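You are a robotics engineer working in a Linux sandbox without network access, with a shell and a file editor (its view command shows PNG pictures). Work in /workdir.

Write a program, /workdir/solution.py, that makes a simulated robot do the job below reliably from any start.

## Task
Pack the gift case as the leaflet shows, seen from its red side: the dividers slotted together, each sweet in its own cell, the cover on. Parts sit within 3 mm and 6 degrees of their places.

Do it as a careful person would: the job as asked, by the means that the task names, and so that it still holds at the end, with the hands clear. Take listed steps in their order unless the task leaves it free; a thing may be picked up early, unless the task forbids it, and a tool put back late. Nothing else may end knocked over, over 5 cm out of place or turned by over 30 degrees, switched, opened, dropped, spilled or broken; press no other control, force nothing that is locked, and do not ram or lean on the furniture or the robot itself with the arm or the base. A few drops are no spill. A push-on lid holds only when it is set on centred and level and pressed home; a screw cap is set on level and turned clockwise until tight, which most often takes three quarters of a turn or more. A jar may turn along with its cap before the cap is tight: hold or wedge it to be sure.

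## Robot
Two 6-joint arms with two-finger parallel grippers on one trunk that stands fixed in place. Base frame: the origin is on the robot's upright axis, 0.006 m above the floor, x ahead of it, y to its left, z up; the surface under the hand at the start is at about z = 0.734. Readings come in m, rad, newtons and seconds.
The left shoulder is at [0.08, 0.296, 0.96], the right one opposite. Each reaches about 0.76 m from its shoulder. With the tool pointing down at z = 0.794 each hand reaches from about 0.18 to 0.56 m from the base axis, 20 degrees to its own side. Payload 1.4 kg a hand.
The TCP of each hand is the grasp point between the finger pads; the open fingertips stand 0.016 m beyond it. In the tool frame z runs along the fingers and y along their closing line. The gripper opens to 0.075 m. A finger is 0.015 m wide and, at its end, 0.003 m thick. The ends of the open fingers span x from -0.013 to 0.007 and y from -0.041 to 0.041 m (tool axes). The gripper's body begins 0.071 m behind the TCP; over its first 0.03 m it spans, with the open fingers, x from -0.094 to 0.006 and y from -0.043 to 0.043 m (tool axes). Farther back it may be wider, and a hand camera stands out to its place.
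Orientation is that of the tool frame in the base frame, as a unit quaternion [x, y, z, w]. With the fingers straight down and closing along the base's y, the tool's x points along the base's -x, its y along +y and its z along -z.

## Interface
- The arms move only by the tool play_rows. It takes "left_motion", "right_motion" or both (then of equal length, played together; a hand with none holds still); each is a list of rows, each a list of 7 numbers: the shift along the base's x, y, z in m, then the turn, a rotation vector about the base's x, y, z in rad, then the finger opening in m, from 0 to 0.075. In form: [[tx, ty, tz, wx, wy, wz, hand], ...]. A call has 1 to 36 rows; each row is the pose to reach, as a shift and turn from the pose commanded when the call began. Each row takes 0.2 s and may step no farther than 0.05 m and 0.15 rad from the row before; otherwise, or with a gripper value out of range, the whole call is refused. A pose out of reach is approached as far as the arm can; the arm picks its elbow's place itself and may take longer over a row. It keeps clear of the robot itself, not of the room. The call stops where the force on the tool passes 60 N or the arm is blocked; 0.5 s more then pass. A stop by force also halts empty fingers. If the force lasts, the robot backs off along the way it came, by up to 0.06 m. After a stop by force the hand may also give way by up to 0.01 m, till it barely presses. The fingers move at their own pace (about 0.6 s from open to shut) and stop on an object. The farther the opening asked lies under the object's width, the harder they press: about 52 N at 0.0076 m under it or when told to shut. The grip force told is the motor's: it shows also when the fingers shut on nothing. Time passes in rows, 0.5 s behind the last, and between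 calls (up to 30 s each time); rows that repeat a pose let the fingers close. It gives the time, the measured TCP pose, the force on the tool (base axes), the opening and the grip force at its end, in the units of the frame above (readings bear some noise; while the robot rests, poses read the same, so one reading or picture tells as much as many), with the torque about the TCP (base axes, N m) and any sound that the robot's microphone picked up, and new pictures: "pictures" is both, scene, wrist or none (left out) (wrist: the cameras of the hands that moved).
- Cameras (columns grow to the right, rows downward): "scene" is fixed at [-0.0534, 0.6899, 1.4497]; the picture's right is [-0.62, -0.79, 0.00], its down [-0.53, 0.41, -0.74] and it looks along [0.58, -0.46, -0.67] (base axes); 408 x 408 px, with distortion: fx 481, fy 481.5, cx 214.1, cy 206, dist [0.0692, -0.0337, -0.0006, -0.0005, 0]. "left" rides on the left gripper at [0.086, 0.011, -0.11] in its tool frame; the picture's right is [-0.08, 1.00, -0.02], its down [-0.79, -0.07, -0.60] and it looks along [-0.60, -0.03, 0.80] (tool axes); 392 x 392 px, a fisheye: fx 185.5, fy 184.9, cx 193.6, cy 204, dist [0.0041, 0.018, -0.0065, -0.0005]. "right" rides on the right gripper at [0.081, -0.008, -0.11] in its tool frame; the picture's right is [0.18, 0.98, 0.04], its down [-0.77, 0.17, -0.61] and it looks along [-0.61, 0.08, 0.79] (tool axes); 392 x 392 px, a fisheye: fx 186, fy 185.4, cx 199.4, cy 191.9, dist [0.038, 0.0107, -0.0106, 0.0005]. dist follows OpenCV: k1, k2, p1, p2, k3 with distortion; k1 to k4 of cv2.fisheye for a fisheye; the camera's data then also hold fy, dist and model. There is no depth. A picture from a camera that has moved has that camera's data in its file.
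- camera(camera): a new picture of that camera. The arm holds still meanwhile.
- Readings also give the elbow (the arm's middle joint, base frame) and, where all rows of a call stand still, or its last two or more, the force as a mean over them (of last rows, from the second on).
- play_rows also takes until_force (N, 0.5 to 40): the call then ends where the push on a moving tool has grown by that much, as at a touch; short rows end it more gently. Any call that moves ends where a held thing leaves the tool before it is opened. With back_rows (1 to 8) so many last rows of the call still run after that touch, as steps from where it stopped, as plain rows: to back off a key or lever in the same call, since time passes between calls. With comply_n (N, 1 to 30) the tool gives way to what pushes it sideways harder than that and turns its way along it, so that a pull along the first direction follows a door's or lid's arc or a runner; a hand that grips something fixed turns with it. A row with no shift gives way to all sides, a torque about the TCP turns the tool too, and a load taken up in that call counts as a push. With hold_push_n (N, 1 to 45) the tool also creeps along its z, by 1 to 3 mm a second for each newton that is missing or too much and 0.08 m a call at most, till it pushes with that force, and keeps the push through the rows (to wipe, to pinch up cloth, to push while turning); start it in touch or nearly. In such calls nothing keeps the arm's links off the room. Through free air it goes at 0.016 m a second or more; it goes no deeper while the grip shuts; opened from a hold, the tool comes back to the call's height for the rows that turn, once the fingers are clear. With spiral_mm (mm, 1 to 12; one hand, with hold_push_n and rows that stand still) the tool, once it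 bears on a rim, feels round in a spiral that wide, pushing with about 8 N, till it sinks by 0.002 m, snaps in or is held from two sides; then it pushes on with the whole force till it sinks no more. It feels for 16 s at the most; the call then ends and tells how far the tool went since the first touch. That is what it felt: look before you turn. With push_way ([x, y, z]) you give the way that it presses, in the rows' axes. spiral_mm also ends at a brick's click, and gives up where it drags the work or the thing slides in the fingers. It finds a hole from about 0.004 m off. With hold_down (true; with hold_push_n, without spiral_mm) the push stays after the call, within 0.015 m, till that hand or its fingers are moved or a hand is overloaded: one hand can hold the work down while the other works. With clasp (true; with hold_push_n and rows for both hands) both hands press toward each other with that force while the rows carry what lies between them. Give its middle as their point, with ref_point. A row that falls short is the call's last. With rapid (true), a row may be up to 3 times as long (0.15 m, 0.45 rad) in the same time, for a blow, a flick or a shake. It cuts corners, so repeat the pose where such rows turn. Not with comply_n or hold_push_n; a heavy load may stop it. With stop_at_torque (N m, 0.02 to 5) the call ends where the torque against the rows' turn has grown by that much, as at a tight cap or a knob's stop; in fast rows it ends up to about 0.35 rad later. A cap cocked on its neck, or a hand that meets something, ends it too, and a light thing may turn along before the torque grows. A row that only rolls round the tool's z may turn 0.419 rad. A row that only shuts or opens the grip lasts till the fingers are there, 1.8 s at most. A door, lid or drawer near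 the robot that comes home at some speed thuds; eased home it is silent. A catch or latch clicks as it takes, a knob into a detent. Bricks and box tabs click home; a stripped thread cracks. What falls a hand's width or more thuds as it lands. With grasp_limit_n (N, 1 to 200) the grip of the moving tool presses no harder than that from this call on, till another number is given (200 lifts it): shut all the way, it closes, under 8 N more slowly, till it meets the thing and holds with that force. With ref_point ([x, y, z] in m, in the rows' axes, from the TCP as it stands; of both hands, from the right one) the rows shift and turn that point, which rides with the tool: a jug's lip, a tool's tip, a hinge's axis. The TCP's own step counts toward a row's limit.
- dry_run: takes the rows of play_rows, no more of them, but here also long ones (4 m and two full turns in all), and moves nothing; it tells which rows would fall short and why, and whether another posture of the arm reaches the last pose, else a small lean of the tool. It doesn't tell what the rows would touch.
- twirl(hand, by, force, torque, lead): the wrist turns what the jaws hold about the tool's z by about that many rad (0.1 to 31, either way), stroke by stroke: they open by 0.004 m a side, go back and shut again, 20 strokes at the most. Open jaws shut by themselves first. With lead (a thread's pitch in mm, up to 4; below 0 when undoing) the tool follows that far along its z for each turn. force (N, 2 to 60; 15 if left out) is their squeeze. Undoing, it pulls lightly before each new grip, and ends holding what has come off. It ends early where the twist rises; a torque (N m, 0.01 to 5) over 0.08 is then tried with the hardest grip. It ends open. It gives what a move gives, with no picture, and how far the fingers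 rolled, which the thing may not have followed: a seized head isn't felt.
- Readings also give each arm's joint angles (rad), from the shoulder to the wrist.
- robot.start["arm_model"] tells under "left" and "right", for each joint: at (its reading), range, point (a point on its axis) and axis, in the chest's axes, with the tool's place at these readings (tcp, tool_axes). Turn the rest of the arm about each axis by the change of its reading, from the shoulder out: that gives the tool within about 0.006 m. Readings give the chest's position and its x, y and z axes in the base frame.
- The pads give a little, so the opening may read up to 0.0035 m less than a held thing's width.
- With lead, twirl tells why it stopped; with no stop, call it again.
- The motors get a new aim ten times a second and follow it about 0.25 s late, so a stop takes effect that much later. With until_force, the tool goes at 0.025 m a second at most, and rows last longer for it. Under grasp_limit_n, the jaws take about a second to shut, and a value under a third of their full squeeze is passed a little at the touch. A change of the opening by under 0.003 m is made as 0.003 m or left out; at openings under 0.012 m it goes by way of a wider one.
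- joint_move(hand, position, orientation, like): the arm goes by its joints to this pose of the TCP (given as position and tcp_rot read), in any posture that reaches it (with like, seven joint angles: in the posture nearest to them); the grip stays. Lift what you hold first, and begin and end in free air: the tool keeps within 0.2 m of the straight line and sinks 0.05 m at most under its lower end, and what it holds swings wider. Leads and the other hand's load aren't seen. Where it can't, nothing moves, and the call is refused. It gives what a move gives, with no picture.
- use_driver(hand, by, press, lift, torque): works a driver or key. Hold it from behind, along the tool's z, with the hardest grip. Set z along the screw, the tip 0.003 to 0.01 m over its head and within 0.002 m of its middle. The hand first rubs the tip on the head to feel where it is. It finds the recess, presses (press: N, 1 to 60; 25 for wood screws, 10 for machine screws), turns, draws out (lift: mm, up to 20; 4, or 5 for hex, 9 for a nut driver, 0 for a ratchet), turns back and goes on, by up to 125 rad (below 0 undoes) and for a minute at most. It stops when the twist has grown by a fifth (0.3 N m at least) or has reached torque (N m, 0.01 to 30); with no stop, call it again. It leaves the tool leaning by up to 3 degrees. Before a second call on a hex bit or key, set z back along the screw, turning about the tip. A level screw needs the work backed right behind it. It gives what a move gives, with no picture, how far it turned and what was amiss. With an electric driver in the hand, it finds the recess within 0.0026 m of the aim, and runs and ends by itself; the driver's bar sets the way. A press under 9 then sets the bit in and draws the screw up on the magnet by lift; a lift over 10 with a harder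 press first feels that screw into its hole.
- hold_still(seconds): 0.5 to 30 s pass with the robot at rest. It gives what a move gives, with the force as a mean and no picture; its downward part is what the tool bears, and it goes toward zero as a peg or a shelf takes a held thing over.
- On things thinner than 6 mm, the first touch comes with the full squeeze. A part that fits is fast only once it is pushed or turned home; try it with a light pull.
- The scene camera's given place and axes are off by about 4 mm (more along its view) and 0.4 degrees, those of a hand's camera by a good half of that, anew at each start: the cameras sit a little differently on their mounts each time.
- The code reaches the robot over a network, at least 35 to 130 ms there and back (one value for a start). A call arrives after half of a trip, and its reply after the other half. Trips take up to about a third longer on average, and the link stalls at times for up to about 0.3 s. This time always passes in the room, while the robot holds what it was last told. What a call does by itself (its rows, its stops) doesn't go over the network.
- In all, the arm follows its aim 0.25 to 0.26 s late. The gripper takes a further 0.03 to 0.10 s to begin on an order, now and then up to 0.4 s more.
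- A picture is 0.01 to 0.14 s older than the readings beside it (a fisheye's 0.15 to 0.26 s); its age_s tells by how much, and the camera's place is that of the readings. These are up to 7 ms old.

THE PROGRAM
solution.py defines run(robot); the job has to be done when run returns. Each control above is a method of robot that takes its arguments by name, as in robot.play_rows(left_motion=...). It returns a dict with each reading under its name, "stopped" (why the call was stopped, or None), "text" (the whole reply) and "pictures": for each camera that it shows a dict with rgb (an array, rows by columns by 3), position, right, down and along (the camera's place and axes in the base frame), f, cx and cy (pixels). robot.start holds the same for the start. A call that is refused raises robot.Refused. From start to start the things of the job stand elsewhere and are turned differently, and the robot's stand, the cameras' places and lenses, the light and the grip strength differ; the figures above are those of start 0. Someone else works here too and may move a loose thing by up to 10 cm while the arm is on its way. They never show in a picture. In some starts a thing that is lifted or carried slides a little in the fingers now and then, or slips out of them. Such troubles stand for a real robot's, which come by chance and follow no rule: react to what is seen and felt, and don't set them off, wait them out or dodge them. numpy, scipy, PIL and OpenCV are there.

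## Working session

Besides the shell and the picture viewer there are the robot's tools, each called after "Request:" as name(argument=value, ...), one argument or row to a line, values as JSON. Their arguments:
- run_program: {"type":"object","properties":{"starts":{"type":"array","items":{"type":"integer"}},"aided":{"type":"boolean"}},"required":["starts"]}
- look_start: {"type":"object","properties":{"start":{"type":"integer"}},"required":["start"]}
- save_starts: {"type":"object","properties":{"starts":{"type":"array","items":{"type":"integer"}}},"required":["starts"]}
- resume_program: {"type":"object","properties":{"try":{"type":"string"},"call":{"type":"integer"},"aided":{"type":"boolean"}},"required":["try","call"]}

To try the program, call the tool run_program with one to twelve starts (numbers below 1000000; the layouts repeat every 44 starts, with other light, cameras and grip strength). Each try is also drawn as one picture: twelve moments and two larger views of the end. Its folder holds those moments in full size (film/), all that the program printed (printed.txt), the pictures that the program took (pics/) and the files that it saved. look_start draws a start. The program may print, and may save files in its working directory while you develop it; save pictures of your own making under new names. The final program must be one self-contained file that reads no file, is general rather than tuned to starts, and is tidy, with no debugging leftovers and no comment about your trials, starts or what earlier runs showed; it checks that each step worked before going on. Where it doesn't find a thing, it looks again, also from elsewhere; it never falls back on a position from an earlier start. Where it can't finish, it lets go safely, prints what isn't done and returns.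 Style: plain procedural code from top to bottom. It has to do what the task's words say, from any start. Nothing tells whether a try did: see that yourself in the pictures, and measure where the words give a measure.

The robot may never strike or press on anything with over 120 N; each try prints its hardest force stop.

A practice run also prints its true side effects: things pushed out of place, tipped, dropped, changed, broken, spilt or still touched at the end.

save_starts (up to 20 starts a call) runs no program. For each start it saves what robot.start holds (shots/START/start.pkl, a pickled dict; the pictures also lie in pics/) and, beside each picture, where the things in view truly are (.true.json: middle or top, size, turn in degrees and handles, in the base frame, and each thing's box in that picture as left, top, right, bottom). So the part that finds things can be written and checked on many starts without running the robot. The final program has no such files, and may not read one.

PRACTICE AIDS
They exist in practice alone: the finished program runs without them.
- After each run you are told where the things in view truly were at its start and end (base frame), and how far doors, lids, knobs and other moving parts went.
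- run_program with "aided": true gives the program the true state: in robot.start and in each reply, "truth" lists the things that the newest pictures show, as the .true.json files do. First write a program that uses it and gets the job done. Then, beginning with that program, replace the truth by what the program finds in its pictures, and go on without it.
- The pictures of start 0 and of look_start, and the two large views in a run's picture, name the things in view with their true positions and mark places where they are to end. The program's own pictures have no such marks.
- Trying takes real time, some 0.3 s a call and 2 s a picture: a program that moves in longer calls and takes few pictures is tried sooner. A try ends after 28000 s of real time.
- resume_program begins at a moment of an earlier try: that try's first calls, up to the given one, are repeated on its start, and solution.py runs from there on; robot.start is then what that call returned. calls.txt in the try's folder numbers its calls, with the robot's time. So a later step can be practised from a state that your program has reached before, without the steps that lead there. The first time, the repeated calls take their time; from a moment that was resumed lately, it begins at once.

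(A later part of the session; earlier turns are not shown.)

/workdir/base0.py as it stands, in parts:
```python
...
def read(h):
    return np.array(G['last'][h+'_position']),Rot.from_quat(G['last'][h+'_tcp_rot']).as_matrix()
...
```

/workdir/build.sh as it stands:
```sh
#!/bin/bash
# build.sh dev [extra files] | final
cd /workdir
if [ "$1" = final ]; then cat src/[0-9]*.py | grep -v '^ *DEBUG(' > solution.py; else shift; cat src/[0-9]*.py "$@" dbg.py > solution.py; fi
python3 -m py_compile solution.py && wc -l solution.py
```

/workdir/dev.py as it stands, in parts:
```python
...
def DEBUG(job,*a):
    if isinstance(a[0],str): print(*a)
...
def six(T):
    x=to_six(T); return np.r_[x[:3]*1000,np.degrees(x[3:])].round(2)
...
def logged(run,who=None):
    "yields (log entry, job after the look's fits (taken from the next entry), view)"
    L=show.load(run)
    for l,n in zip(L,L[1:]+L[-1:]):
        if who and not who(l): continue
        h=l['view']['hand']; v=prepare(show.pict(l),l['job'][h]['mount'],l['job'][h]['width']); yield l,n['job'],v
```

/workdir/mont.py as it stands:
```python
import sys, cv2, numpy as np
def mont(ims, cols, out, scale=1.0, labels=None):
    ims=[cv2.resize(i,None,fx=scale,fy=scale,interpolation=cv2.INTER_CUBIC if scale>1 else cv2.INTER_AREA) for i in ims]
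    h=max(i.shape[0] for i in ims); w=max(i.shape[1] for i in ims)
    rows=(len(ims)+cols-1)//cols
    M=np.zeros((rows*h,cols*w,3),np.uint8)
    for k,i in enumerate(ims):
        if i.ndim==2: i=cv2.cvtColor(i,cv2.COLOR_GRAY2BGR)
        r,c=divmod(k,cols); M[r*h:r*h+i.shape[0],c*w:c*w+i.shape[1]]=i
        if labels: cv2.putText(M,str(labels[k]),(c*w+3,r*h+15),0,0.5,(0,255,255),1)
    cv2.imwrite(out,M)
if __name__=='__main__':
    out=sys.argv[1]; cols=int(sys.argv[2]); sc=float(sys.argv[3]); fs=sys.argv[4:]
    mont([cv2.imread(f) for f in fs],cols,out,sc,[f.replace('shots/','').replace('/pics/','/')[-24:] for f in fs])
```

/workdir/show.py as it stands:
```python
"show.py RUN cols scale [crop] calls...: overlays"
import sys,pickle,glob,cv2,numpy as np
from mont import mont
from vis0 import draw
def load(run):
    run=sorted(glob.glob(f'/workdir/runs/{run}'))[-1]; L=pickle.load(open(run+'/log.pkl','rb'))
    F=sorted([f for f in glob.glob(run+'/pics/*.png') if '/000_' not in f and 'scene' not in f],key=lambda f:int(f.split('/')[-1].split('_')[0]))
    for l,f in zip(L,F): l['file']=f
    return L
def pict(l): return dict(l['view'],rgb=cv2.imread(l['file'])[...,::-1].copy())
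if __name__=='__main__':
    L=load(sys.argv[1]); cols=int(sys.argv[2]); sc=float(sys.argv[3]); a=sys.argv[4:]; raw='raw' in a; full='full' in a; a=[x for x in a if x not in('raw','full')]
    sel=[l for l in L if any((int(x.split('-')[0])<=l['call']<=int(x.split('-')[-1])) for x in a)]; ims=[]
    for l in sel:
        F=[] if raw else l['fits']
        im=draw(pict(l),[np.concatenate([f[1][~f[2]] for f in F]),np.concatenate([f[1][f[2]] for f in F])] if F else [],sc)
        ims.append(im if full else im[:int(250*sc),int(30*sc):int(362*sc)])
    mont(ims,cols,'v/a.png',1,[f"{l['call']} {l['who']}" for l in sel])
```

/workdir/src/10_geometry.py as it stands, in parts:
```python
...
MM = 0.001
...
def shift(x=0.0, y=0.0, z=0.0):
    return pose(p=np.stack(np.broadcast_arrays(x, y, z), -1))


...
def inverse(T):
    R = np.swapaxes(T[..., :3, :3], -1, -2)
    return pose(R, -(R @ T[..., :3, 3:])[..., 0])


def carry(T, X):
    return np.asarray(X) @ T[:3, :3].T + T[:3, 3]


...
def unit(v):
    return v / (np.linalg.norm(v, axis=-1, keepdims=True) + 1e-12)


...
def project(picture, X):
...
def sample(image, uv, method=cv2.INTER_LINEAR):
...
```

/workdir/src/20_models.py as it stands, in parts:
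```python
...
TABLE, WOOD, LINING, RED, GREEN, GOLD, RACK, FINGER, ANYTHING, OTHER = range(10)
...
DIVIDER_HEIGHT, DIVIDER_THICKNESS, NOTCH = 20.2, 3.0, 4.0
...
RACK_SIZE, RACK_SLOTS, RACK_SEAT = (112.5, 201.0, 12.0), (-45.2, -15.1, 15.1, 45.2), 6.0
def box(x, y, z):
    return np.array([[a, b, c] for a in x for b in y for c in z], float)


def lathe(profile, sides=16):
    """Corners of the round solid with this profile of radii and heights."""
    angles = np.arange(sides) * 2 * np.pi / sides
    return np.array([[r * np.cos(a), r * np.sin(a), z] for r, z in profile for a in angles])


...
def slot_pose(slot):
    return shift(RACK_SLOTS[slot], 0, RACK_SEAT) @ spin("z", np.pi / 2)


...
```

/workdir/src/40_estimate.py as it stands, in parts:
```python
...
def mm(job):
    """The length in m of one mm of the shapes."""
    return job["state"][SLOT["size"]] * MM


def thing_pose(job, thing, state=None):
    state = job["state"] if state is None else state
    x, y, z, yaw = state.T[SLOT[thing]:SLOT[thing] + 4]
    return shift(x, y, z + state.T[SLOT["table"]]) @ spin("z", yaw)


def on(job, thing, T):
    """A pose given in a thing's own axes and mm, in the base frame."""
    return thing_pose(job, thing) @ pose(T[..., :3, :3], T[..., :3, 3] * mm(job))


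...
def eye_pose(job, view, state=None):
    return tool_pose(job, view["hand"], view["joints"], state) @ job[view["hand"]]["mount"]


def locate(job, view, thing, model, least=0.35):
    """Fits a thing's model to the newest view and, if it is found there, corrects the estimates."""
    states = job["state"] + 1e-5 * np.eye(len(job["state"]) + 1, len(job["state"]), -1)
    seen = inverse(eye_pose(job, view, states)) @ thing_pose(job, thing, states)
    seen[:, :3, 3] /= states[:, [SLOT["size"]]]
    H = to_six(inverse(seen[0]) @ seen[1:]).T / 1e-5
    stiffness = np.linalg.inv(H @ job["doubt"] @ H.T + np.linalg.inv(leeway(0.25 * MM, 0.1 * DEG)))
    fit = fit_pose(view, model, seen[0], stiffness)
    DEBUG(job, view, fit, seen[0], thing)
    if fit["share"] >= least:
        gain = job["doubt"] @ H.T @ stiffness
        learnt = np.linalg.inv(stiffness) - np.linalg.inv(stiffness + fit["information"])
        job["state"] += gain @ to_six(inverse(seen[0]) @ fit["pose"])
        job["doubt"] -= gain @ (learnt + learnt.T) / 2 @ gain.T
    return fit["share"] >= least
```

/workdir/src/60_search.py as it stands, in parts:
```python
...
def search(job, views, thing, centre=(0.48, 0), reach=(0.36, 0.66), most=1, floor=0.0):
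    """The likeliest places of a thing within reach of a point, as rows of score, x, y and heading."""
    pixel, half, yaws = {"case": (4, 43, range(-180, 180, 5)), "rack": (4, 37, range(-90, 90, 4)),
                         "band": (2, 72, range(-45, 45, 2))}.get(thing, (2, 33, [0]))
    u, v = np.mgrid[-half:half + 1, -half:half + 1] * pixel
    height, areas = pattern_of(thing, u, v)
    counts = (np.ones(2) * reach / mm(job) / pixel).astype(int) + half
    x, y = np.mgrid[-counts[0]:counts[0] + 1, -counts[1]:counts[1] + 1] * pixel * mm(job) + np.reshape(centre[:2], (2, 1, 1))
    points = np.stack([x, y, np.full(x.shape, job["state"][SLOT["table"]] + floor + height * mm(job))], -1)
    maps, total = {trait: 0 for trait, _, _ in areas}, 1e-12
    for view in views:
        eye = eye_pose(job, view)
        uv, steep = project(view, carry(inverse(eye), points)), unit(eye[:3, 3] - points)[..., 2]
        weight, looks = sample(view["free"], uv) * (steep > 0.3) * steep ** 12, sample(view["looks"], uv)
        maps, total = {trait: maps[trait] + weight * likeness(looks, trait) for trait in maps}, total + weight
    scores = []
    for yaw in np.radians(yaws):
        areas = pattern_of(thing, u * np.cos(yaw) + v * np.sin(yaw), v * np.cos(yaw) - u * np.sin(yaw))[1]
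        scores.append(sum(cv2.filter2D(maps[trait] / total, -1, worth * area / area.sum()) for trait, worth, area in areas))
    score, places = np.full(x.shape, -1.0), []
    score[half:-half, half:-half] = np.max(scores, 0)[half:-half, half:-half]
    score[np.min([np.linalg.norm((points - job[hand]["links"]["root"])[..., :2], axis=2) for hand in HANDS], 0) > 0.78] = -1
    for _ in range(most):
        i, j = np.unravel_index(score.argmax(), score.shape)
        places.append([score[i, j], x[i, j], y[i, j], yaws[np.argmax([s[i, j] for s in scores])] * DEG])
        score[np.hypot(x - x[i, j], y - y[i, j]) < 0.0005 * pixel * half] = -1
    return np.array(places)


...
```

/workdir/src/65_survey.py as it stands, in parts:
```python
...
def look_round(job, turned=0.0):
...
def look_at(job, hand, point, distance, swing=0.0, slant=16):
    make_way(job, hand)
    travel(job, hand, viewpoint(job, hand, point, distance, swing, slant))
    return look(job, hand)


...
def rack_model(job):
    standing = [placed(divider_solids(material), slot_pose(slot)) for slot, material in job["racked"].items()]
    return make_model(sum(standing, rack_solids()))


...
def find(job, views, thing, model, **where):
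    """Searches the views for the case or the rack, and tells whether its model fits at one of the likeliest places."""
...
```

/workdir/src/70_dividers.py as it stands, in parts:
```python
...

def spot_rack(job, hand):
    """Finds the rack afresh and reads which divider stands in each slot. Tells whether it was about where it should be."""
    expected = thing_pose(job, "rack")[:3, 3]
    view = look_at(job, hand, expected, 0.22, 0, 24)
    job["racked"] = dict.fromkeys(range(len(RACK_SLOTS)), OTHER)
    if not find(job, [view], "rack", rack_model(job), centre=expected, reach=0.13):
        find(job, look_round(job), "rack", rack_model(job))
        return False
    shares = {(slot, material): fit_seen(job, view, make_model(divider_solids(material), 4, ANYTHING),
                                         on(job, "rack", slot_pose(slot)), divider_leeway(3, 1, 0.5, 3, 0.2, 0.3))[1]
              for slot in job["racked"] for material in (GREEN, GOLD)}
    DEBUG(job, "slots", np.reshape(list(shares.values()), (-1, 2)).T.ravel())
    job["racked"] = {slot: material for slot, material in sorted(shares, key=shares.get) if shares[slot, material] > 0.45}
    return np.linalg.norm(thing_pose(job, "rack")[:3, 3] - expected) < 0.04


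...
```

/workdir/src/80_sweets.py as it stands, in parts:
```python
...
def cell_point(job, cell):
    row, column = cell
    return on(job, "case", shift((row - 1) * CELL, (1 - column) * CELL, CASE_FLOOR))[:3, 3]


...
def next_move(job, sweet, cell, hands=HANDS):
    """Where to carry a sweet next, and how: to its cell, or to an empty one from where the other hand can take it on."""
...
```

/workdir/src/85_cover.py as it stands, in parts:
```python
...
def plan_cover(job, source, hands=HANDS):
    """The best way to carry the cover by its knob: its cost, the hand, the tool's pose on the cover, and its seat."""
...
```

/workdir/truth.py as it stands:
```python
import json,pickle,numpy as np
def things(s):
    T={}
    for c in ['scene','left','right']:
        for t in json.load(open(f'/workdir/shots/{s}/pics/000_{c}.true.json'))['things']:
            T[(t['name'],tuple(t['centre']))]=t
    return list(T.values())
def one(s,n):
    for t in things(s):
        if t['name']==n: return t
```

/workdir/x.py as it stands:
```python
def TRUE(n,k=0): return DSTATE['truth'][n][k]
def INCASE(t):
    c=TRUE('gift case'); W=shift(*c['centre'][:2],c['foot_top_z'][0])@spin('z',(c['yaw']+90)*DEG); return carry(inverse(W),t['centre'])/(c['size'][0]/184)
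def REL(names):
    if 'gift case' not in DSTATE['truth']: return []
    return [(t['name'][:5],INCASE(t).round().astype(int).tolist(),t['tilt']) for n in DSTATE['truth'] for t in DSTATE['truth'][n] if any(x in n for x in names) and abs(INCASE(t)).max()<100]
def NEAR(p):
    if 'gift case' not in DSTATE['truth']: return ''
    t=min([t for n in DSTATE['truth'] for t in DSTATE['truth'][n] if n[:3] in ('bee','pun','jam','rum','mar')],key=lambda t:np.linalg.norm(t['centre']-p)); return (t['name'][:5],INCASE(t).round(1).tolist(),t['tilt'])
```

```bash
cd /workdir && cat > ed.py <<'E'
import glob
def sub(key,a,b,n=1):
    p=glob.glob(f'/workdir/src/{key}*')[0] if key[0].isdigit() else key; s=open(p).read()
    assert s.count(a)==n,(key,s.count(a),a); open(p,'w').write(s.replace(a,b))
def fn(key,name,new):
    "replace a whole top-level function"
    import re
    p=glob.glob(f'/workdir/src/{key}*')[0]; s=open(p).read()
    m=re.search(r'^def '+name+r'\(.*?(?=\n\n\n|\n*\Z)',s,re.S|re.M); assert m,name
    s=s[:m.start()]+new.strip('\n')+s[m.end():]; open(p,'w').write(re.sub(r'\n{4,}','\n\n\n',s))
E
python3 - <<'E'
from ed import *
fn('70','spot_rack','''
def divider_in(job, view, slot):
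    """The material of the divider in a slot of the rack, or None, told by the colour of its top against the rack's."""
    def looks(x, y, z):
        points = carry(on(job, "rack", slot_pose(slot)), box(x, y, [z]) * mm(job))
        return np.median(sample(view["looks"], pixels(job, view, points)).reshape(len(x), len(y), 3), 0)

    red, blue, bright = (looks(range(-75, 76, 5), range(-2, 3), DIVIDER_HEIGHT) - looks(range(-75, 76, 5), (-15, 15), 6).max(0)).T
    return GREEN if red.min() < -0.35 else GOLD if np.minimum(-blue, bright - blue).max() > 0.2 else None


def spot_rack(job, hand):
    """Finds the rack afresh and reads which divider stands in each slot. Tells whether it was about where it should be."""
    expected, slots = thing_pose(job, "rack")[:3, 3], range(len(RACK_SLOTS))
    view = look_at(job, hand, expected, 0.22, 0, 24)
    job["racked"] = dict.fromkeys(slots, OTHER)
    if not find(job, [view], "rack", rack_model(job), centre=expected, reach=0.13):
        find(job, look_round(job), "rack", rack_model(job))
        return False
    job["racked"] = {slot: divider_in(job, view, slot) for slot in slots if divider_in(job, view, slot)}
    DEBUG(job, "slots", job["racked"])
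    return np.linalg.norm(thing_pose(job, "rack")[:3, 3] - expected) < 0.04
''')
sub('70','looks(range(-75, 76, 5), (-15, 15), 6).max(0)','looks((-96, -93, 93, 96), [0], 6)')
sub('40','''def locate(''','''def pixels(job, view, points):
    return project(view, carry(inverse(eye_pose(job, view)), points))


def locate(''')
sub('60','''        eye = eye_pose(job, view)
        uv, steep = project(view, carry(inverse(eye), points)), unit(eye[:3, 3] - points)[..., 2]''','''        uv, steep = pixels(job, view, points), unit(eye_pose(job, view)[:3, 3] - points)[..., 2]''')
sub('65','''    eye = eye_pose(job, view)
    uv = project(view, carry(inverse(eye), point + lathe([(0, 20), (12, 20)], 4) * MM))
    return sample(view["free"], uv).min() * unit(eye[:3, 3] - point)[2]''','''    free = sample(view["free"], pixels(job, view, point + lathe([(0, 20), (12, 20)], 4) * MM))
    return free.min() * unit(eye_pose(job, view)[:3, 3] - point)[2]''')
E
cat > t1.py <<'E'
exec(open('dev.py').read())
for st in (24,7,20,30):
    print([[divider_in(job,v,s) or 0 for s in range(4)] for l,job,v in logged(f'013_start{st}',lambda l:l['who']=='look_at' and l['fits'] and l['fits'][0][0]=='rack')])
# smoke test planners
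l,job,v=list(logged('013_start30',lambda l:l['call']>195))[-1]
import time
for cell in np.ndindex(3,3):
    t=time.time(); sw=[s for s in job['sweets'] if s['kind']==job['order'][cell]]
    for s in sw:
        c,g,p=next_move(job,s,cell); print(cell,round(c,1),(g-cell_point(job,cell)).round(3),p[1],np.degrees(p[2:]).round(),round(time.time()-t,2))
t=time.time();p=plan_cover(job,shift(*job['cover'])); print(p[:2],six(p[2]),time.time()-t)
E
python3 t1.py && ./build.sh dev x.py
```

```text
[[4, 4, 5, 5], [0, 4, 5, 5], [0, 0, 5, 5], [0, 0, 5, 5], [0, 0, 5, 5], [0, 0, 5, 5], [0, 0, 5, 5], [0, 0, 5, 5], [0, 0, 5, 5], [0, 0, 5, 5]]
[[4, 4, 5, 5], [0, 0, 5, 0], [0, 0, 5, 5], [0, 0, 5, 5], [0, 0, 5, 5], [0, 0, 5, 5], [0, 0, 5, 5], [0, 0, 5, 5], [0, 0, 5, 5], [0, 0, 5, 5]]
[[4, 4, 5, 5], [0, 4, 5, 5], [0, 0, 5, 5], [0, 0, 5, 5], [0, 0, 5, 5], [0, 0, 5, 5], [0, 0, 5, 5], [0, 0, 5, 5], [0, 0, 5, 5], [0, 0, 5, 5]]
[[4, 4, 5, 5], [0, 4, 5, 5], [0, 0, 5, 5], [0, 0, 5, 5], [0, 0, 5, 5], [0, 0, 5, 5], [0, 0, 5, 5], [0, 0, 5, 5], [0, 0, 5, 5], [0, 0, 5, 5]]
(0, 0) 5.5 [0. 0. 0.] left [ 28. -13. -50.] 0.02
(0, 0) 1.7 [0. 0. 0.] right [20. 47. 40.] 0.04
(0, 1) 7.3 [0. 0. 0.] left [ 36. -13. -50.] 0.02
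(0, 1) 7.4 [0. 0. 0.] left [ 36. -20. -50.] 0.04
(0, 2) 2.9 [0. 0. 0.] right [28. 40. -5.] 0.02
(0, 2) 4.5 [0. 0. 0.] right [32. 47. -5.] 0.05
(1, 0) 8.7 [0. 0. 0.] left [ 40. -13. -50.] 0.02
(1, 0) 8.8 [0. 0. 0.] left [ 40. -20. -50.] 0.04
(1, 1) 11.3 [0. 0. 0.] left [ 48. -13. -35.] 0.02
(1, 2) 2.8 [0. 0. 0.] right [28. 55. -5.] 0.02
(1, 2) 5.8 [0. 0. 0.] right [40. 40. -5.] 0.04
(2, 0) 3.7 [0. 0. 0.] right [32. 40. -5.] 0.02
(2, 0) 4.6 [0. 0. 0.] right [32. 47. -5.] 0.05
(2, 1) 2.9 [0. 0. 0.] right [28. 55. -5.] 0.02
(2, 1) 5.9 [0. 0. 0.] right [40. 40. -5.] 0.04
(2, 2) 6.3 [0. 0. 0.] right [44. 55. -5.] 0.02
(2, 2) 1.9 [0. 0. 0.] right [20. 47. -5.] 0.05
(np.float64(1.3168604739085115), 'right') [ -4.05   1.89  47.72  31.71 143.04  -9.69] 0.02966594696044922
1613 solution.py
```

```bash
cd /workdir && cat > t1.py <<'E'
exec(open('dev.py').read())
for l,job,v in logged(f'013_start7',lambda l:l['call']==64):
    job=l['job']; job["racked"] = dict.fromkeys(range(4), OTHER)
    print(find(job,[v],'rack',rack_model(job),centre=thing_pose(job,'rack')[:3,3],reach=0.13),[divider_in(job,v,s) or 0 for s in range(4)])
E
python3 t1.py; grep -v ' mv ' runs/013_start7/dbg.txt | grep -v 'fit held' | cut -c1-150 | sed -n 22,66p
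```

```text
find rack 0.8177580895266194 0.4876434216959007 -0.15771462062568575 0.3141592653589793
True [0, 4, 5, 5]
[30] STEP green divider
[30] plan left 8.394 [ -9.18   0.    25.31   0.   145.01   0.  ] [180.   0. 180.   5.]
[34] find rack 0.8337 0.4842 -0.1554 0.3142
[34]   fit rack 0.8 74 [-3.11  2.12  2.37 -0.38 -0.07 -1.  ]
[34] slots [0.96 0.91 0.01 0.15 0.   0.   0.8  0.79]
[34] plan left 8.359 [ -9.18   0.    25.31   0.   145.01   0.  ] [180.   0. 180.   5.]
[36]   fit rack 0.93 421 [ 0.19 -0.8   0.92 -0.19 -0.16 -0.16]
[38]   fit rack 0.88 450 [-0.03 -0.23 -0.43 -0.07 -0.   -0.02]
[46]   fit rack 0.86 365 [-0.79 -0.3  -0.29 -0.01  0.12 -0.07]
[51]   fit case 0.8 483 [ 1.87  0.8  -0.69  0.2  -0.17 -0.08]
[51] try
[52] now [-5.    0.    0.   25.43 37.43] [0 0 0 0 0] [-4.93  2.61  2.97 20.69 30.57]
[55] now [-5.18 -0.21  0.04 15.57 27.88]
[56] now [ 0.    0.    0.   16.43 27.43] [0.   2.   0.67 0.   0.  ] [ 2.86 -1.25 -1.15 16.68 26.22]
[57] now [ 0.5   0.    0.   16.43 19.43] [0 0 2 0 0] [5.54 3.75 3.05 9.11 8.17]
[57] result True [('green', [26, 0, 26], 4)]
[58] now [5.54 3.75 3.05 9.11 8.17] [0 0 0 0 0] [2.63 4.53 4.68 7.83 8.  ]
[62]   fit case 0.9 361 [-1.07  1.11 -0.02  0.09  0.06  0.11]
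[62] inspect 0.7276 [ 0.56 -0.22 -0.61 -3.52  0.26 -0.02] [('green', [28, 0, 15], 0)]
[62] STEP green divider
[62] plan left 1.5 [ -9.18   0.    25.38   0.   145.01   0.  ] [180.   0. 180.   0.]
[64] find rack 0.8178 0.4876 -0.1577 0.3142
[64]   fit rack 0.91 69 [-4.38  5.13  1.18 -0.24 -0.05 -0.94]
[64] slots [0.53 0.86 0.01 0.19 0.78 0.   0.82 0.83]
[64] plan left 1.5 [ -9.18   0.    25.38   0.   145.01   0.  ] [180.   0. 180.   0.]
[66]   fit rack 0.77 442 [-0.14 -0.39 -0.12 -0.06  0.   -0.2 ]
[68]   fit rack 0.79 352 [-0.18 -0.2  -0.12 -0.07  0.02 -0.01]
[76]   fit rack 0.75 349 [ 0.07  0.33  0.32 -0.04  0.06  0.09]
[81]   fit case 0.86 545 [-1.27  1.98 -1.01  0.14 -0.34  0.07]
[81] try
[82] now [-5.    0.    0.   25.45 37.45] [0 0 0 0 0] [-7.47  3.43  1.87 28.23 38.84]
[84] now [-4.65 -1.13 -0.52 15.06 28.52]
[85] now [ 0.    0.    0.   16.45 27.45] [0.   2.   0.67 0.   0.  ] [ 3.15 -3.5  -2.22 17.88 28.02]
[86] now [ 0.5   0.    0.   16.45 19.45] [0 0 2 0 0] [ 4.34 -7.36 -5.28 12.45 14.03]
[87] now [0.   0.   0.   6.24 6.24] [0. 0. 0. 0. 0.] [ 0.27 -5.62 -5.06  0.3   1.85]
[87] result True [('green', [27, 0, 15], 0), ('green', [-31, 1, 19], 1)]
[88] now [ 0.27 -5.62 -5.06  0.3   1.85] [0 0 0 0 0] [-0.12 -6.54 -6.12 -1.91 -0.63]
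[92]   fit case 0.85 496 [ 0.13 -0.8   0.14 -0.14  0.01 -0.08]
[92] inspect 0.96 [ 0.05 -0.27 -0.43 -2.05  0.03 -0.  ] [('green', [28, 0, 15], 0), ('green', [-27, 0, 15], 0)]
[92] STEP gold divider
[92] plan left 1.5 [ -9.18   0.    25.4    0.   145.01   0.  ] [180.   0.   0.   0.]
[94] find rack 0.8912 0.486 -0.1537 0.3142
[94]   fit rack 0.85 66 [-4.    1.36  0.75 -0.14 -0.03 -0.67]
[94] slots [0.52 0.45 0.01 0.15 0.76 0.62 0.9  0.8 ]
[94] plan left 1.333 [ -8.     0.    26.15   0.   150.01   0.  ] [180.   0.   0.   0.]
```

Request:
run_program(
  starts=[24,7,20,30],
  aided=true,
)

```text
start 24: the program ran to its end; ended at 1346 s after 778 calls; force stops 0; side effects: none; picture: runs/014_start24/film.png
truly, at the start (base frame, m): green divider middle [0.27, -0.294, 0.759], turned -102.0 degrees; gold divider middle [0.331, -0.306, 0.759], turned -102.0 degrees; green divider middle [0.3, -0.3, 0.759], turned -102.0 degrees; gold divider middle [0.361, -0.313, 0.759], turned -102.0 degrees; beehive sweet middle [0.52, 0.219, 0.762], turned -84.0 degrees; punch cake middle [0.574, 0.092, 0.76], turned -163.0 degrees; jam biscuit middle [0.456, 0.236, 0.758], turned 60.0 degrees; rum ball middle [0.599, 0.141, 0.761], turned 156.0 degrees; marzipan dome middle [0.49, 0.104, 0.761], turned -57.0 degrees; punch cake middle [0.433, 0.173, 0.76], turned -71.0 degrees; jam biscuit middle [0.579, 0.232, 0.758], turned -35.0 degrees; rum ball middle [0.438, 0.113, 0.761], turned -43.0 degrees; beehive sweet middle [0.521, 0.151, 0.762], turned -148.0 degrees; clear cover middle [0.517, -0.342, 0.767], turned 160.0 degrees; divider rack middle [0.315, -0.303, 0.749], turned -102.0 degrees; gift case middle [0.477, -0.072, 0.756], turned -96.0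 degrees
truly, at the end (base frame, m): green divider middle [0.505, -0.075, 0.758], turned -96.0 degrees; gold divider middle [0.479, -0.043, 0.758], turned 174.0 degrees; green divider middle [0.447, -0.069, 0.758], turned -96.0 degrees; gold divider middle [0.473, -0.1, 0.758], turned 174.0 degrees; beehive sweet middle [0.539, -0.02, 0.763], turned -121.0 degrees; punch cake middle [0.468, -0.129, 0.762], turned 130.0 degrees; jam biscuit middle [0.425, -0.008, 0.759], turned 22.0 degrees; rum ball middle [0.42, -0.067, 0.763], turned 117.0 degrees; marzipan dome middle [0.477, -0.072, 0.762], turned -93.0 degrees; punch cake middle [0.534, -0.078, 0.762], turned -113.0 degrees; jam biscuit middle [0.529, -0.137, 0.759], turned -79.0 degrees; rum ball middle [0.482, -0.014, 0.763], turned -50.0 degrees; beehive sweet middle [0.414, -0.124, 0.763], turned 158.0 degrees; clear cover middle [0.476, -0.071, 0.787], turned 174.0 degrees; divider rack middle [0.315, -0.303, 0.749], turned -101.0 degrees

start 7: the program ran to its end; ended at 231 s after 104 calls; force stops 0; side effects: none; picture: runs/014_start7/film.png
truly, at the start (base frame, m): green divider middle [0.435, -0.165, 0.751], turned -73.0 degrees; gold divider middle [0.496, -0.147, 0.751], turned -73.0 degrees; green divider middle [0.466, -0.156, 0.751], turned -73.0 degrees; gold divider middle [0.527, -0.138, 0.751], turned -73.0 degrees; beehive sweet middle [0.589, 0.484, 0.754], turned 118.0 degrees; punch cake middle [0.565, 0.294, 0.753], turned 136.0 degrees; jam biscuit middle [0.485, 0.36, 0.75], turned -79.0 degrees; rum ball middle [0.608, 0.339, 0.754], turned -33.0 degrees; marzipan dome middle [0.52, 0.496, 0.753], turned -108.0 degrees; punch cake middle [0.47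, 0.452, 0.753], turned 14.0 degrees; jam biscuit middle [0.44, 0.408, 0.75], turned 146.0 degrees; rum ball middle [0.637, 0.391, 0.754], turned -64.0 degrees; beehive sweet middle [0.542, 0.386, 0.754], turned 44.0 degrees; clear cover middle [0.75, -0.217, 0.759], turned -78.0 degrees; divider rack middle [0.481, -0.152, 0.741], turned -73.0 degrees; gift case middle [0.583, 0.099, 0.749], turned -87.0 degrees
truly, at the end (base frame, m): green divider middle [0.605, 0.103, 0.755], turned -88.0 degrees; gold divider middle [0.497, -0.147, 0.751], turned -73.0 degrees; green divider middle [0.616, 0.099, 0.762], turned -88.0 degrees; gold divider middle [0.528, -0.138, 0.751], turned -73.0 degrees; beehive sweet middle [0.589, 0.484, 0.754], turned 118.0 degrees; punch cake middle [0.565, 0.294, 0.753], turned 136.0 degrees; jam biscuit middle [0.485, 0.36, 0.75], turned -79.0 degrees; rum ball middle [0.608, 0.339, 0.754], turned -33.0 degrees; marzipan dome middle [0.52, 0.496, 0.753], turned -108.0 degrees; punch cake middle [0.47, 0.452, 0.753], turned 14.0 degrees; jam biscuit middle [0.44, 0.408, 0.75], turned 146.0 degrees; rum ball middle [0.637, 0.391, 0.754], turned -64.0 degrees; beehive sweet middle [0.542, 0.386, 0.754], turned 44.0 degrees; clear cover middle [0.75, -0.217, 0.759], turned -78.0 degrees; sweets tray middle [0.542, 0.402, 0.738], turned -129.0 degrees
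Stopped: a divider could not be found, taken or slotted in. Not done: green divider, gold divider, gold divider, back row of sweets, middle row of sweets, front row of sweets, cover.

start 20: the program ran to its end; ended at 1091 s after 619 calls; force stops 0; side effects: none; picture: runs/014_start20/film.png
truly, at the start (base frame, m): green divider middle [0.353, -0.297, 0.745], turned -89.0 degrees; gold divider middle [0.409, -0.296, 0.745], turned -89.0 degrees; green divider middle [0.381, -0.296, 0.745], turned -89.0 degrees; gold divider middle [0.437, -0.295, 0.745], turned -89.0 degrees; beehive sweet middle [0.554, 0.279, 0.749], turned -80.0 degrees; punch cake middle [0.497, 0.173, 0.747], turned 172.0 degrees; jam biscuit middle [0.402, 0.307, 0.745], turned -15.0 degrees; rum ball middle [0.546, 0.204, 0.748], turned 143.0 degrees; marzipan dome middle [0.456, 0.315, 0.748], turned 38.0 degrees; punch cake middle [0.452, 0.236, 0.747], turned -47.0 degrees; jam biscuit middle [0.395, 0.198, 0.745], turned 105.0 degrees; rum ball middle [0.391, 0.246, 0.748], turned -149.0 degrees; beehive sweet middle [0.45, 0.165, 0.749], turned -13.0 degrees; clear cover middle [0.553, -0.323, 0.752], turned -92.0 degrees; gift case middle [0.466, -0.061, 0.743], turned -90.0 degrees; divider rack middle [0.395, -0.296, 0.736], turned -89.0 degrees
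truly, at the end (base frame, m): green divider middle [0.493, -0.061, 0.744], turned -90.0 degrees; gold divider middle [0.466, -0.035, 0.744], turned -180.0 degrees; green divider middle [0.441, -0.061, 0.744], turned -90.0 degrees; gold divider middle [0.467, -0.087, 0.744], turned -180.0 degrees; beehive sweet middle [0.519, -0.012, 0.749], turned -119.0 degrees; punch cake middle [0.521, -0.06, 0.748], turned 77.0 degrees; jam biscuit middle [0.402, 0.307, 0.745], turned -15.0 degrees; rum ball middle [0.546, 0.204, 0.748], turned 143.0 degrees; marzipan dome middle [0.471, -0.061, 0.748], turned -99.0 degrees; punch cake middle [0.469, -0.112, 0.748], turned -137.0 degrees; jam biscuit middle [0.521, -0.115, 0.746], turned 9.0 degrees; rum ball middle [0.391, 0.246, 0.748], turned -149.0 degrees; beehive sweet middle [0.45, 0.166, 0.749], turned -13.0 degrees; clear cover middle [0.553, -0.323, 0.752], turned -92.0 degrees; divider rack middle [0.396, -0.296, 0.736], turned -89.0 degrees; sweets tray middle [0.467, 0.241, 0.735], turned -99.0 degrees
Stopped: a sweet could not be found, reached or set in its cell. Not done: middle row of sweets, front row of sweets, cover.

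start 30: the program ran to its end; ended at 936 s after 497 calls; force stops 0; side effects: none; picture: runs/014_start30/film.png
truly, at the start (base frame, m): green divider middle [0.367, -0.374, 0.757], turned -112.0 degrees; gold divider middle [0.421, -0.396, 0.757], turned -112.0 degrees; green divider middle [0.394, -0.385, 0.757], turned -112.0 degrees; gold divider middle [0.449, -0.407, 0.757], turned -112.0 degrees; beehive sweet middle [0.492, 0.08, 0.76], turned -37.0 degrees; punch cake middle [0.564, 0.097, 0.759], turned -27.0 degrees; jam biscuit middle [0.433, 0.225, 0.757], turned 32.0 degrees; rum ball middle [0.571, 0.143, 0.76], turned -20.0 degrees; marzipan dome middle [0.519, 0.217, 0.759], turned -36.0 degrees; punch cake middle [0.409, 0.152, 0.759], turned 132.0 degrees; jam biscuit middle [0.398, 0.082, 0.757], turned 135.0 degrees; rum ball middle [0.572, 0.205, 0.76], turned -38.0 degrees; beehive sweet middle [0.471, 0.151, 0.76], turned -53.0 degrees; clear cover middle [0.622, -0.514, 0.765], turned -4.0 degrees; divider rack middle [0.408, -0.391, 0.747], turned -112.0 degrees; gift case middle [0.545, -0.133, 0.755], turned -95.0 degrees
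truly, at the end (base frame, m): green divider middle [0.572, -0.134, 0.756], turned 85.0 degrees; gold divider middle [0.547, -0.104, 0.756], turned 174.0 degrees; green divider middle [0.517, -0.129, 0.756], turned -95.0 degrees; gold divider middle [0.542, -0.159, 0.756], turned 174.0 degrees; beehive sweet middle [0.606, -0.083, 0.761], turned -82.0 degrees; punch cake middle [0.539, -0.187, 0.76], turned -73.0 degrees; jam biscuit middle [0.495, -0.073, 0.758], turned -6.0 degrees; rum ball middle [0.491, -0.127, 0.761], turned -50.0 degrees; marzipan dome middle [0.545, -0.133, 0.76], turned -59.0 degrees; punch cake middle [0.6, -0.136, 0.76], turned 71.0 degrees; jam biscuit middle [0.595, -0.191, 0.758], turned 83.0 degrees; rum ball middle [0.55, -0.078, 0.761], turned -76.0 degrees; beehive sweet middle [0.485, -0.182, 0.761], turned -106.0 degrees; clear cover middle [0.545, -0.132, 0.783], turned -5.0 degrees; divider rack middle [0.407, -0.39, 0.747], turned -112.0 degrees
```

```bash
cd /workdir; for s in 24 30; do echo == $s; grep -E '^\[[0-9]+\] (STEP|result|cover|END|cpu|inspect)' runs/014_start$s/dbg.txt | sed -E "s/\('(green|gold )', \[[-0-9, ]+\], 0\),? ?//g" | cut -c1-150; done
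```

```text
== 24
[0] STEP finding the parts
[30] STEP green divider
[50] result True [('green', [28, 0, 16], 1)]
[55] inspect 0.8007 [ 0.17 -0.15 -1.13 -1.58 -0.23 -0.02] []
[55] STEP green divider
[77] result True [('green', [-27, 1, 16], 1)]
[82] inspect 0.9391 [ 0.06 -0.55  0.26 -1.05 -0.13  0.04] []
[82] STEP gold divider
[104] result True [('gold ', [1, 29, 15], 1), ]
[109] inspect 0.7709 [ 0.22 -0.1  -1.1   0.69  0.19  0.  ] []
[109] STEP gold divider
[131] result True []
[136] inspect 0.7766 [-0.53 -0.13  0.11  1.24  0.06  0.07] []
[136] STEP back row of sweets
[139] result (2, 2) 12 [ 65.7 305.6   4. ] 372.1 ('jam b', [66.9, 303.4, 15.4], 0)
[149] result (2, 2) 12 [ 66.2 307.    4.1] 373.6 ('jam b', [66.9, 303.4, 15.4], 0)
[159] result (2, 2) 12 [ 66.4 307.1   4.3] 373.7 ('jam b', [66.9, 303.4, 15.4], 0)
[170] result (2, 2) 12 [ 66.6 306.7   4. ] 373.4 ('jam b', [66.9, 303.4, 15.4], 0)
[180] result (2, 2) 12 [ 66.4 307.    4.2] 373.6 ('jam b', [66.9, 303.4, 15.4], 0)
[191] result (2, 2) 12 [ 66.6 306.5   4.1] 373.2 ('jam b', [66.9, 303.4, 15.4], 0)
[201] result (2, 2) 12 [ 66.3 306.6   4. ] 373.2 ('jam b', [66.9, 303.4, 15.4], 0)
[211] result (2, 2) 12 [ 66.6 306.8   4.2] 373.5 ('jam b', [66.9, 303.4, 15.4], 0)
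[221] result (2, 2) 12 [ 66.  307.4   4.3] 374.2 ('jam b', [66.9, 303.4, 15.4], 0)
[231] result (2, 2) 12 [ 65.9 304.7   4.4] 371.4 ('jam b', [66.9, 303.4, 15.4], 0)
[258] result (2, 2) 12 [ 57.5 -56.6   5.8] 1.397 ('jam b', [57.3, -56.9, 16.4], 0)
[260] result (2, 1) 11 [-68.8 235.8   4.5] 274.9 ('punch', [-65.9, 230.4, 17.3], 0)
[282] result (2, 1) 11 [52.9 -0.9  5.8] 3.49 ('punch', [52.5, -2.2, 19.3], 0)
[305] result (2, 1) 11 [57.9  1.2  5.8] 2.096 ('punch', [57.1, 0.2, 19.3], 0)
[329] result (2, 1) 11 [56.7  0.3  5.8] 0.6009 ('punch', [56.3, -0.9, 19.3], 0)
[332] result (2, 0) 10 [  8.9 288.1   3.6] 243.7 ('beehi', [12.9, 283.2, 19.3], 0)
[358] result (2, 0) 10 [57.6 57.3  5.8] 1.838 ('beehi', [56.1, 56.3, 20.2], 0)
[363] result (2, 0) 10 [54.8 55.1  5.8] 1.767 ('beehi', [56.1, 56.3, 20.2], 0)
[363] STEP middle row of sweets
[366] result (1, 2) 11 [ 74.9 170.8   4.4] 246.1 ('punch', [77.4, 167.0, 17.3], 0)
[390] result (1, 2) 11 [  1.2 -58.6   5.8] 2.734 ('punch', [0.4, -59.0, 19.3], 0)
[413] result (1, 2) 11 [ -1.1 -55.9   5.8] 1.123 ('punch', [-1.9, -55.4, 19.3], 0)
[415] result (1, 1) 14 [ -4.2 174.    4.1] 179.5 ('marzi', [-4.3, 170.0, 18.3], 0)
[439] result (1, 1) 14 [-3.6 -0.   5.8] 3.716 ('marzi', [-2.9, -0.3, 19.3], 0)
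[465] result (1, 1) 14 [ 0.5 -1.   5.8] 1.123 ('marzi', [-0.0, -0.0, 19.3], 0)
[467] result (1, 0) 13 [-56.6 175.7   4.4] 136.3 ('rum b', [-55.0, 173.4, 18.3], 0)
[498] result (1, 0) 13 [ 0.5 56.3  5.8] 0.4817 ('rum b', [-0.1, 56.2, 20.2], 0)
[498] STEP front row of sweets
[501] result (0, 2) 10 [ 18.3 221.3   3.7] 296.4 ('beehi', [20.7, 218.2, 19.3], 0)
[528] result (0, 2) 10 [-54.7 -55.2   5.8] 1.921 ('beehi', [-55.2, -55.2, 20.2], 0)
[554] result (0, 2) 10 [-54.7 -58.    5.8] 2.366 ('beehi', [-55.1, -56.2, 20.2], 0)
[559] result (0, 2) 10 [-54.7 -58.5   5.8] 2.826 ('beehi', [-55.1, -56.2, 20.2], 0)
[564] result (0, 2) 10 [-54.4 -57.7   5.8] 2.461 ('beehi', [-55.1, -56.2, 20.2], 0)
[589] result (0, 2) 10 [-54.8 -52.1   5.8] 4.467 ('beehi', [-58.4, -52.6, 20.2], 0)
[598] result (0, 2) 10 [-59.3 -54.2   5.8] 3.772 ('beehi', [-58.4, -52.6, 20.2], 0)
[635] result (0, 2) 10 [-55.  -56.6   5.8] 1.319 ('beehi', [-54.2, -56.1, 20.2], 0)
[637] result (0, 1) 13 [ 95.1 220.2   3.8] 276.5 ('rum b', [97.3, 217.5, 18.3], 0)
[663] result (0, 1) 13 [-55.6   1.9   5.8] 2.047 ('rum b', [-55.4, 1.9, 20.2], 0)
[693] result (0, 1) 13 [-55.   -0.6   5.8] 1.352 ('rum b', [-54.2, -0.8, 20.2], 0)
[695] result (0, 0) 12 [-54.2 295.    4.2] 247.2 ('jam b', [-49.2, 293.2, 15.4], 0)
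[720] result (0, 0) 12 [-55.4  55.9   5.8] 0.8534 ('jam b', [-54.3, 56.3, 16.4], 0)
[720] STEP cover
[723] cover 0.6432 0.5397 -0.3837
[725] cover 0.8634 0.5459 -0.3837
[753] result True [('clear', [0, 1, 43], 0)]
[757] cover 0.1043 0.6474 -0.3361
[770] result [ 104.91 -303.43    0.      0.      0.    -14.92] [('clear', [0, 1, 43], 0)]
[778] END [('rum b', [-54, -1, 20], 0), ('rum b', [0, 56, 20], 0), ('jam b', [-55, 56, 16], 0), ('jam b', [57, -57, 16], 0), ('marzi', [1, 0, 19], 0),
[778] cpu 46.05
== 30
[0] STEP finding the parts
[31] STEP green divider
[53] result True [('green', [27, -1, 16], 1)]
[58] inspect 0.7321 [-0.47 -0.05 -1.1  -2.62  0.11 -0.  ] []
[58] STEP green divider
[80] result True []
[85] inspect 0.9571 [-0.17 -0.23 -0.84 -1.1   0.05  0.01] []
[85] STEP gold divider
[106] result True []
[111] inspect 0.7993 [ 0.46  0.07 -1.16  0.81 -0.44  0.  ] []
[111] STEP gold divider
[132] result True []
[137] inspect 0.8388 [-0.56 -0.55 -0.56  0.98 -0.23 -0.04] []
[137] STEP back row of sweets
[139] result (2, 2) 12 [-172.5  205.9    4.3] 339.7 ('jam b', [-170.0, 206.8, 16.4], 0)
[164] result (2, 2) 12 [ 57.4 -55.4   5.8] 1.368 ('jam b', [57.2, -55.5, 17.4], 0)
[166] result (2, 1) 11 [-167.   277.7    3.8] 348.4 ('punch', [-165.0, 279.0, 18.4], 0)
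[188] result (2, 1) 11 [57.1  1.1  5.8] 1.385 ('punch', [57.4, 0.9, 19.4], 0)
[190] result (2, 0) 10 [-75.6 213.2   4.5] 200.4 ('beehi', [-74.1, 213.1, 19.4], 0)
[215] result (2, 0) 10 [56.1 55.2  5.8] 1.019 ('beehi', [57.7, 56.4, 20.4], 0)
[215] STEP middle row of sweets
[217] result (1, 2) 11 [ -4.  237.3   4.6] 287 ('punch', [-2.2, 235.8, 18.4], 0)
[241] result (1, 2) 11 [  2.4 -56.8   5.8] 2.396 ('punch', [1.8, -56.3, 19.4], 0)
[264] result (1, 2) 11 [  0.2 -56.6   5.8] 0.4242 ('punch', [-0.3, -55.4, 19.4], 0)
[267] result (1, 1) 14 [-59.1 355.9   3.9] 351.7 ('marzi', [-58.7, 354.0, 18.4], 0)
[298] result (1, 1) 14 [ 0.1 -0.8  5.8] 0.7748 ('marzi', [0.1, -1.0, 19.4], 0)
[301] result (1, 0) 13 [ -3.3 348.    4.1] 284.4 ('rum b', [-3.5, 345.5, 19.4], 0)
[330] result (1, 0) 13 [ 0.8 54.9  5.8] 1.45 ('rum b', [0.4, 54.4, 20.4], 0)
[330] STEP front row of sweets
[332] result (0, 2) 10 [-102.9  285.4    4.4] 336.2 ('beehi', [-100.6, 281.6, 19.4], 0)
[354] result (0, 2) 10 [-54.8 -56.1   5.8] 1.349 ('beehi', [-56.7, -55.2, 20.4], 0)
[357] result (0, 1) 13 [  2.2 284.    3.8] 282.7 ('rum b', [1.8, 284.4, 19.4], 0)
[383] result (0, 1) 13 [-52.4   1.1   5.8] 3.874 ('rum b', [-53.5, 1.5, 20.4], 0)
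[411] result (0, 1) 13 [-54.5   0.5   5.8] 1.699 ('rum b', [-55.4, 0.3, 20.4], 0)
[414] result (0, 0) 12 [-150.4  355.7    4.4] 306.4 ('jam b', [-146.0, 355.6, 16.4], 0)
[446] result (0, 0) 12 [-56.5  55.6   5.8] 0.6215 ('jam b', [-55.2, 55.7, 17.4], 0)
[446] STEP cover
[448] cover 0.8113 0.6285 -0.5098
[472] result True [('clear', [1, 0, 43], 0)]
[476] cover 0.1481 0.7105 -0.4317
[489] result [ 110.2  -372.94    0.      0.      0.      1.75] [('clear', [1, 0, 43], 0)]
[497] END [('punch', [0, -56, 19], 0), ('punch', [57, 1, 19], 0), ('clear', [1, 0, 43], 0), ('rum b', [-54, 0, 20], 0), ('rum b', [1, 56, 20], 0), ('j
[497] cpu 30.71
```

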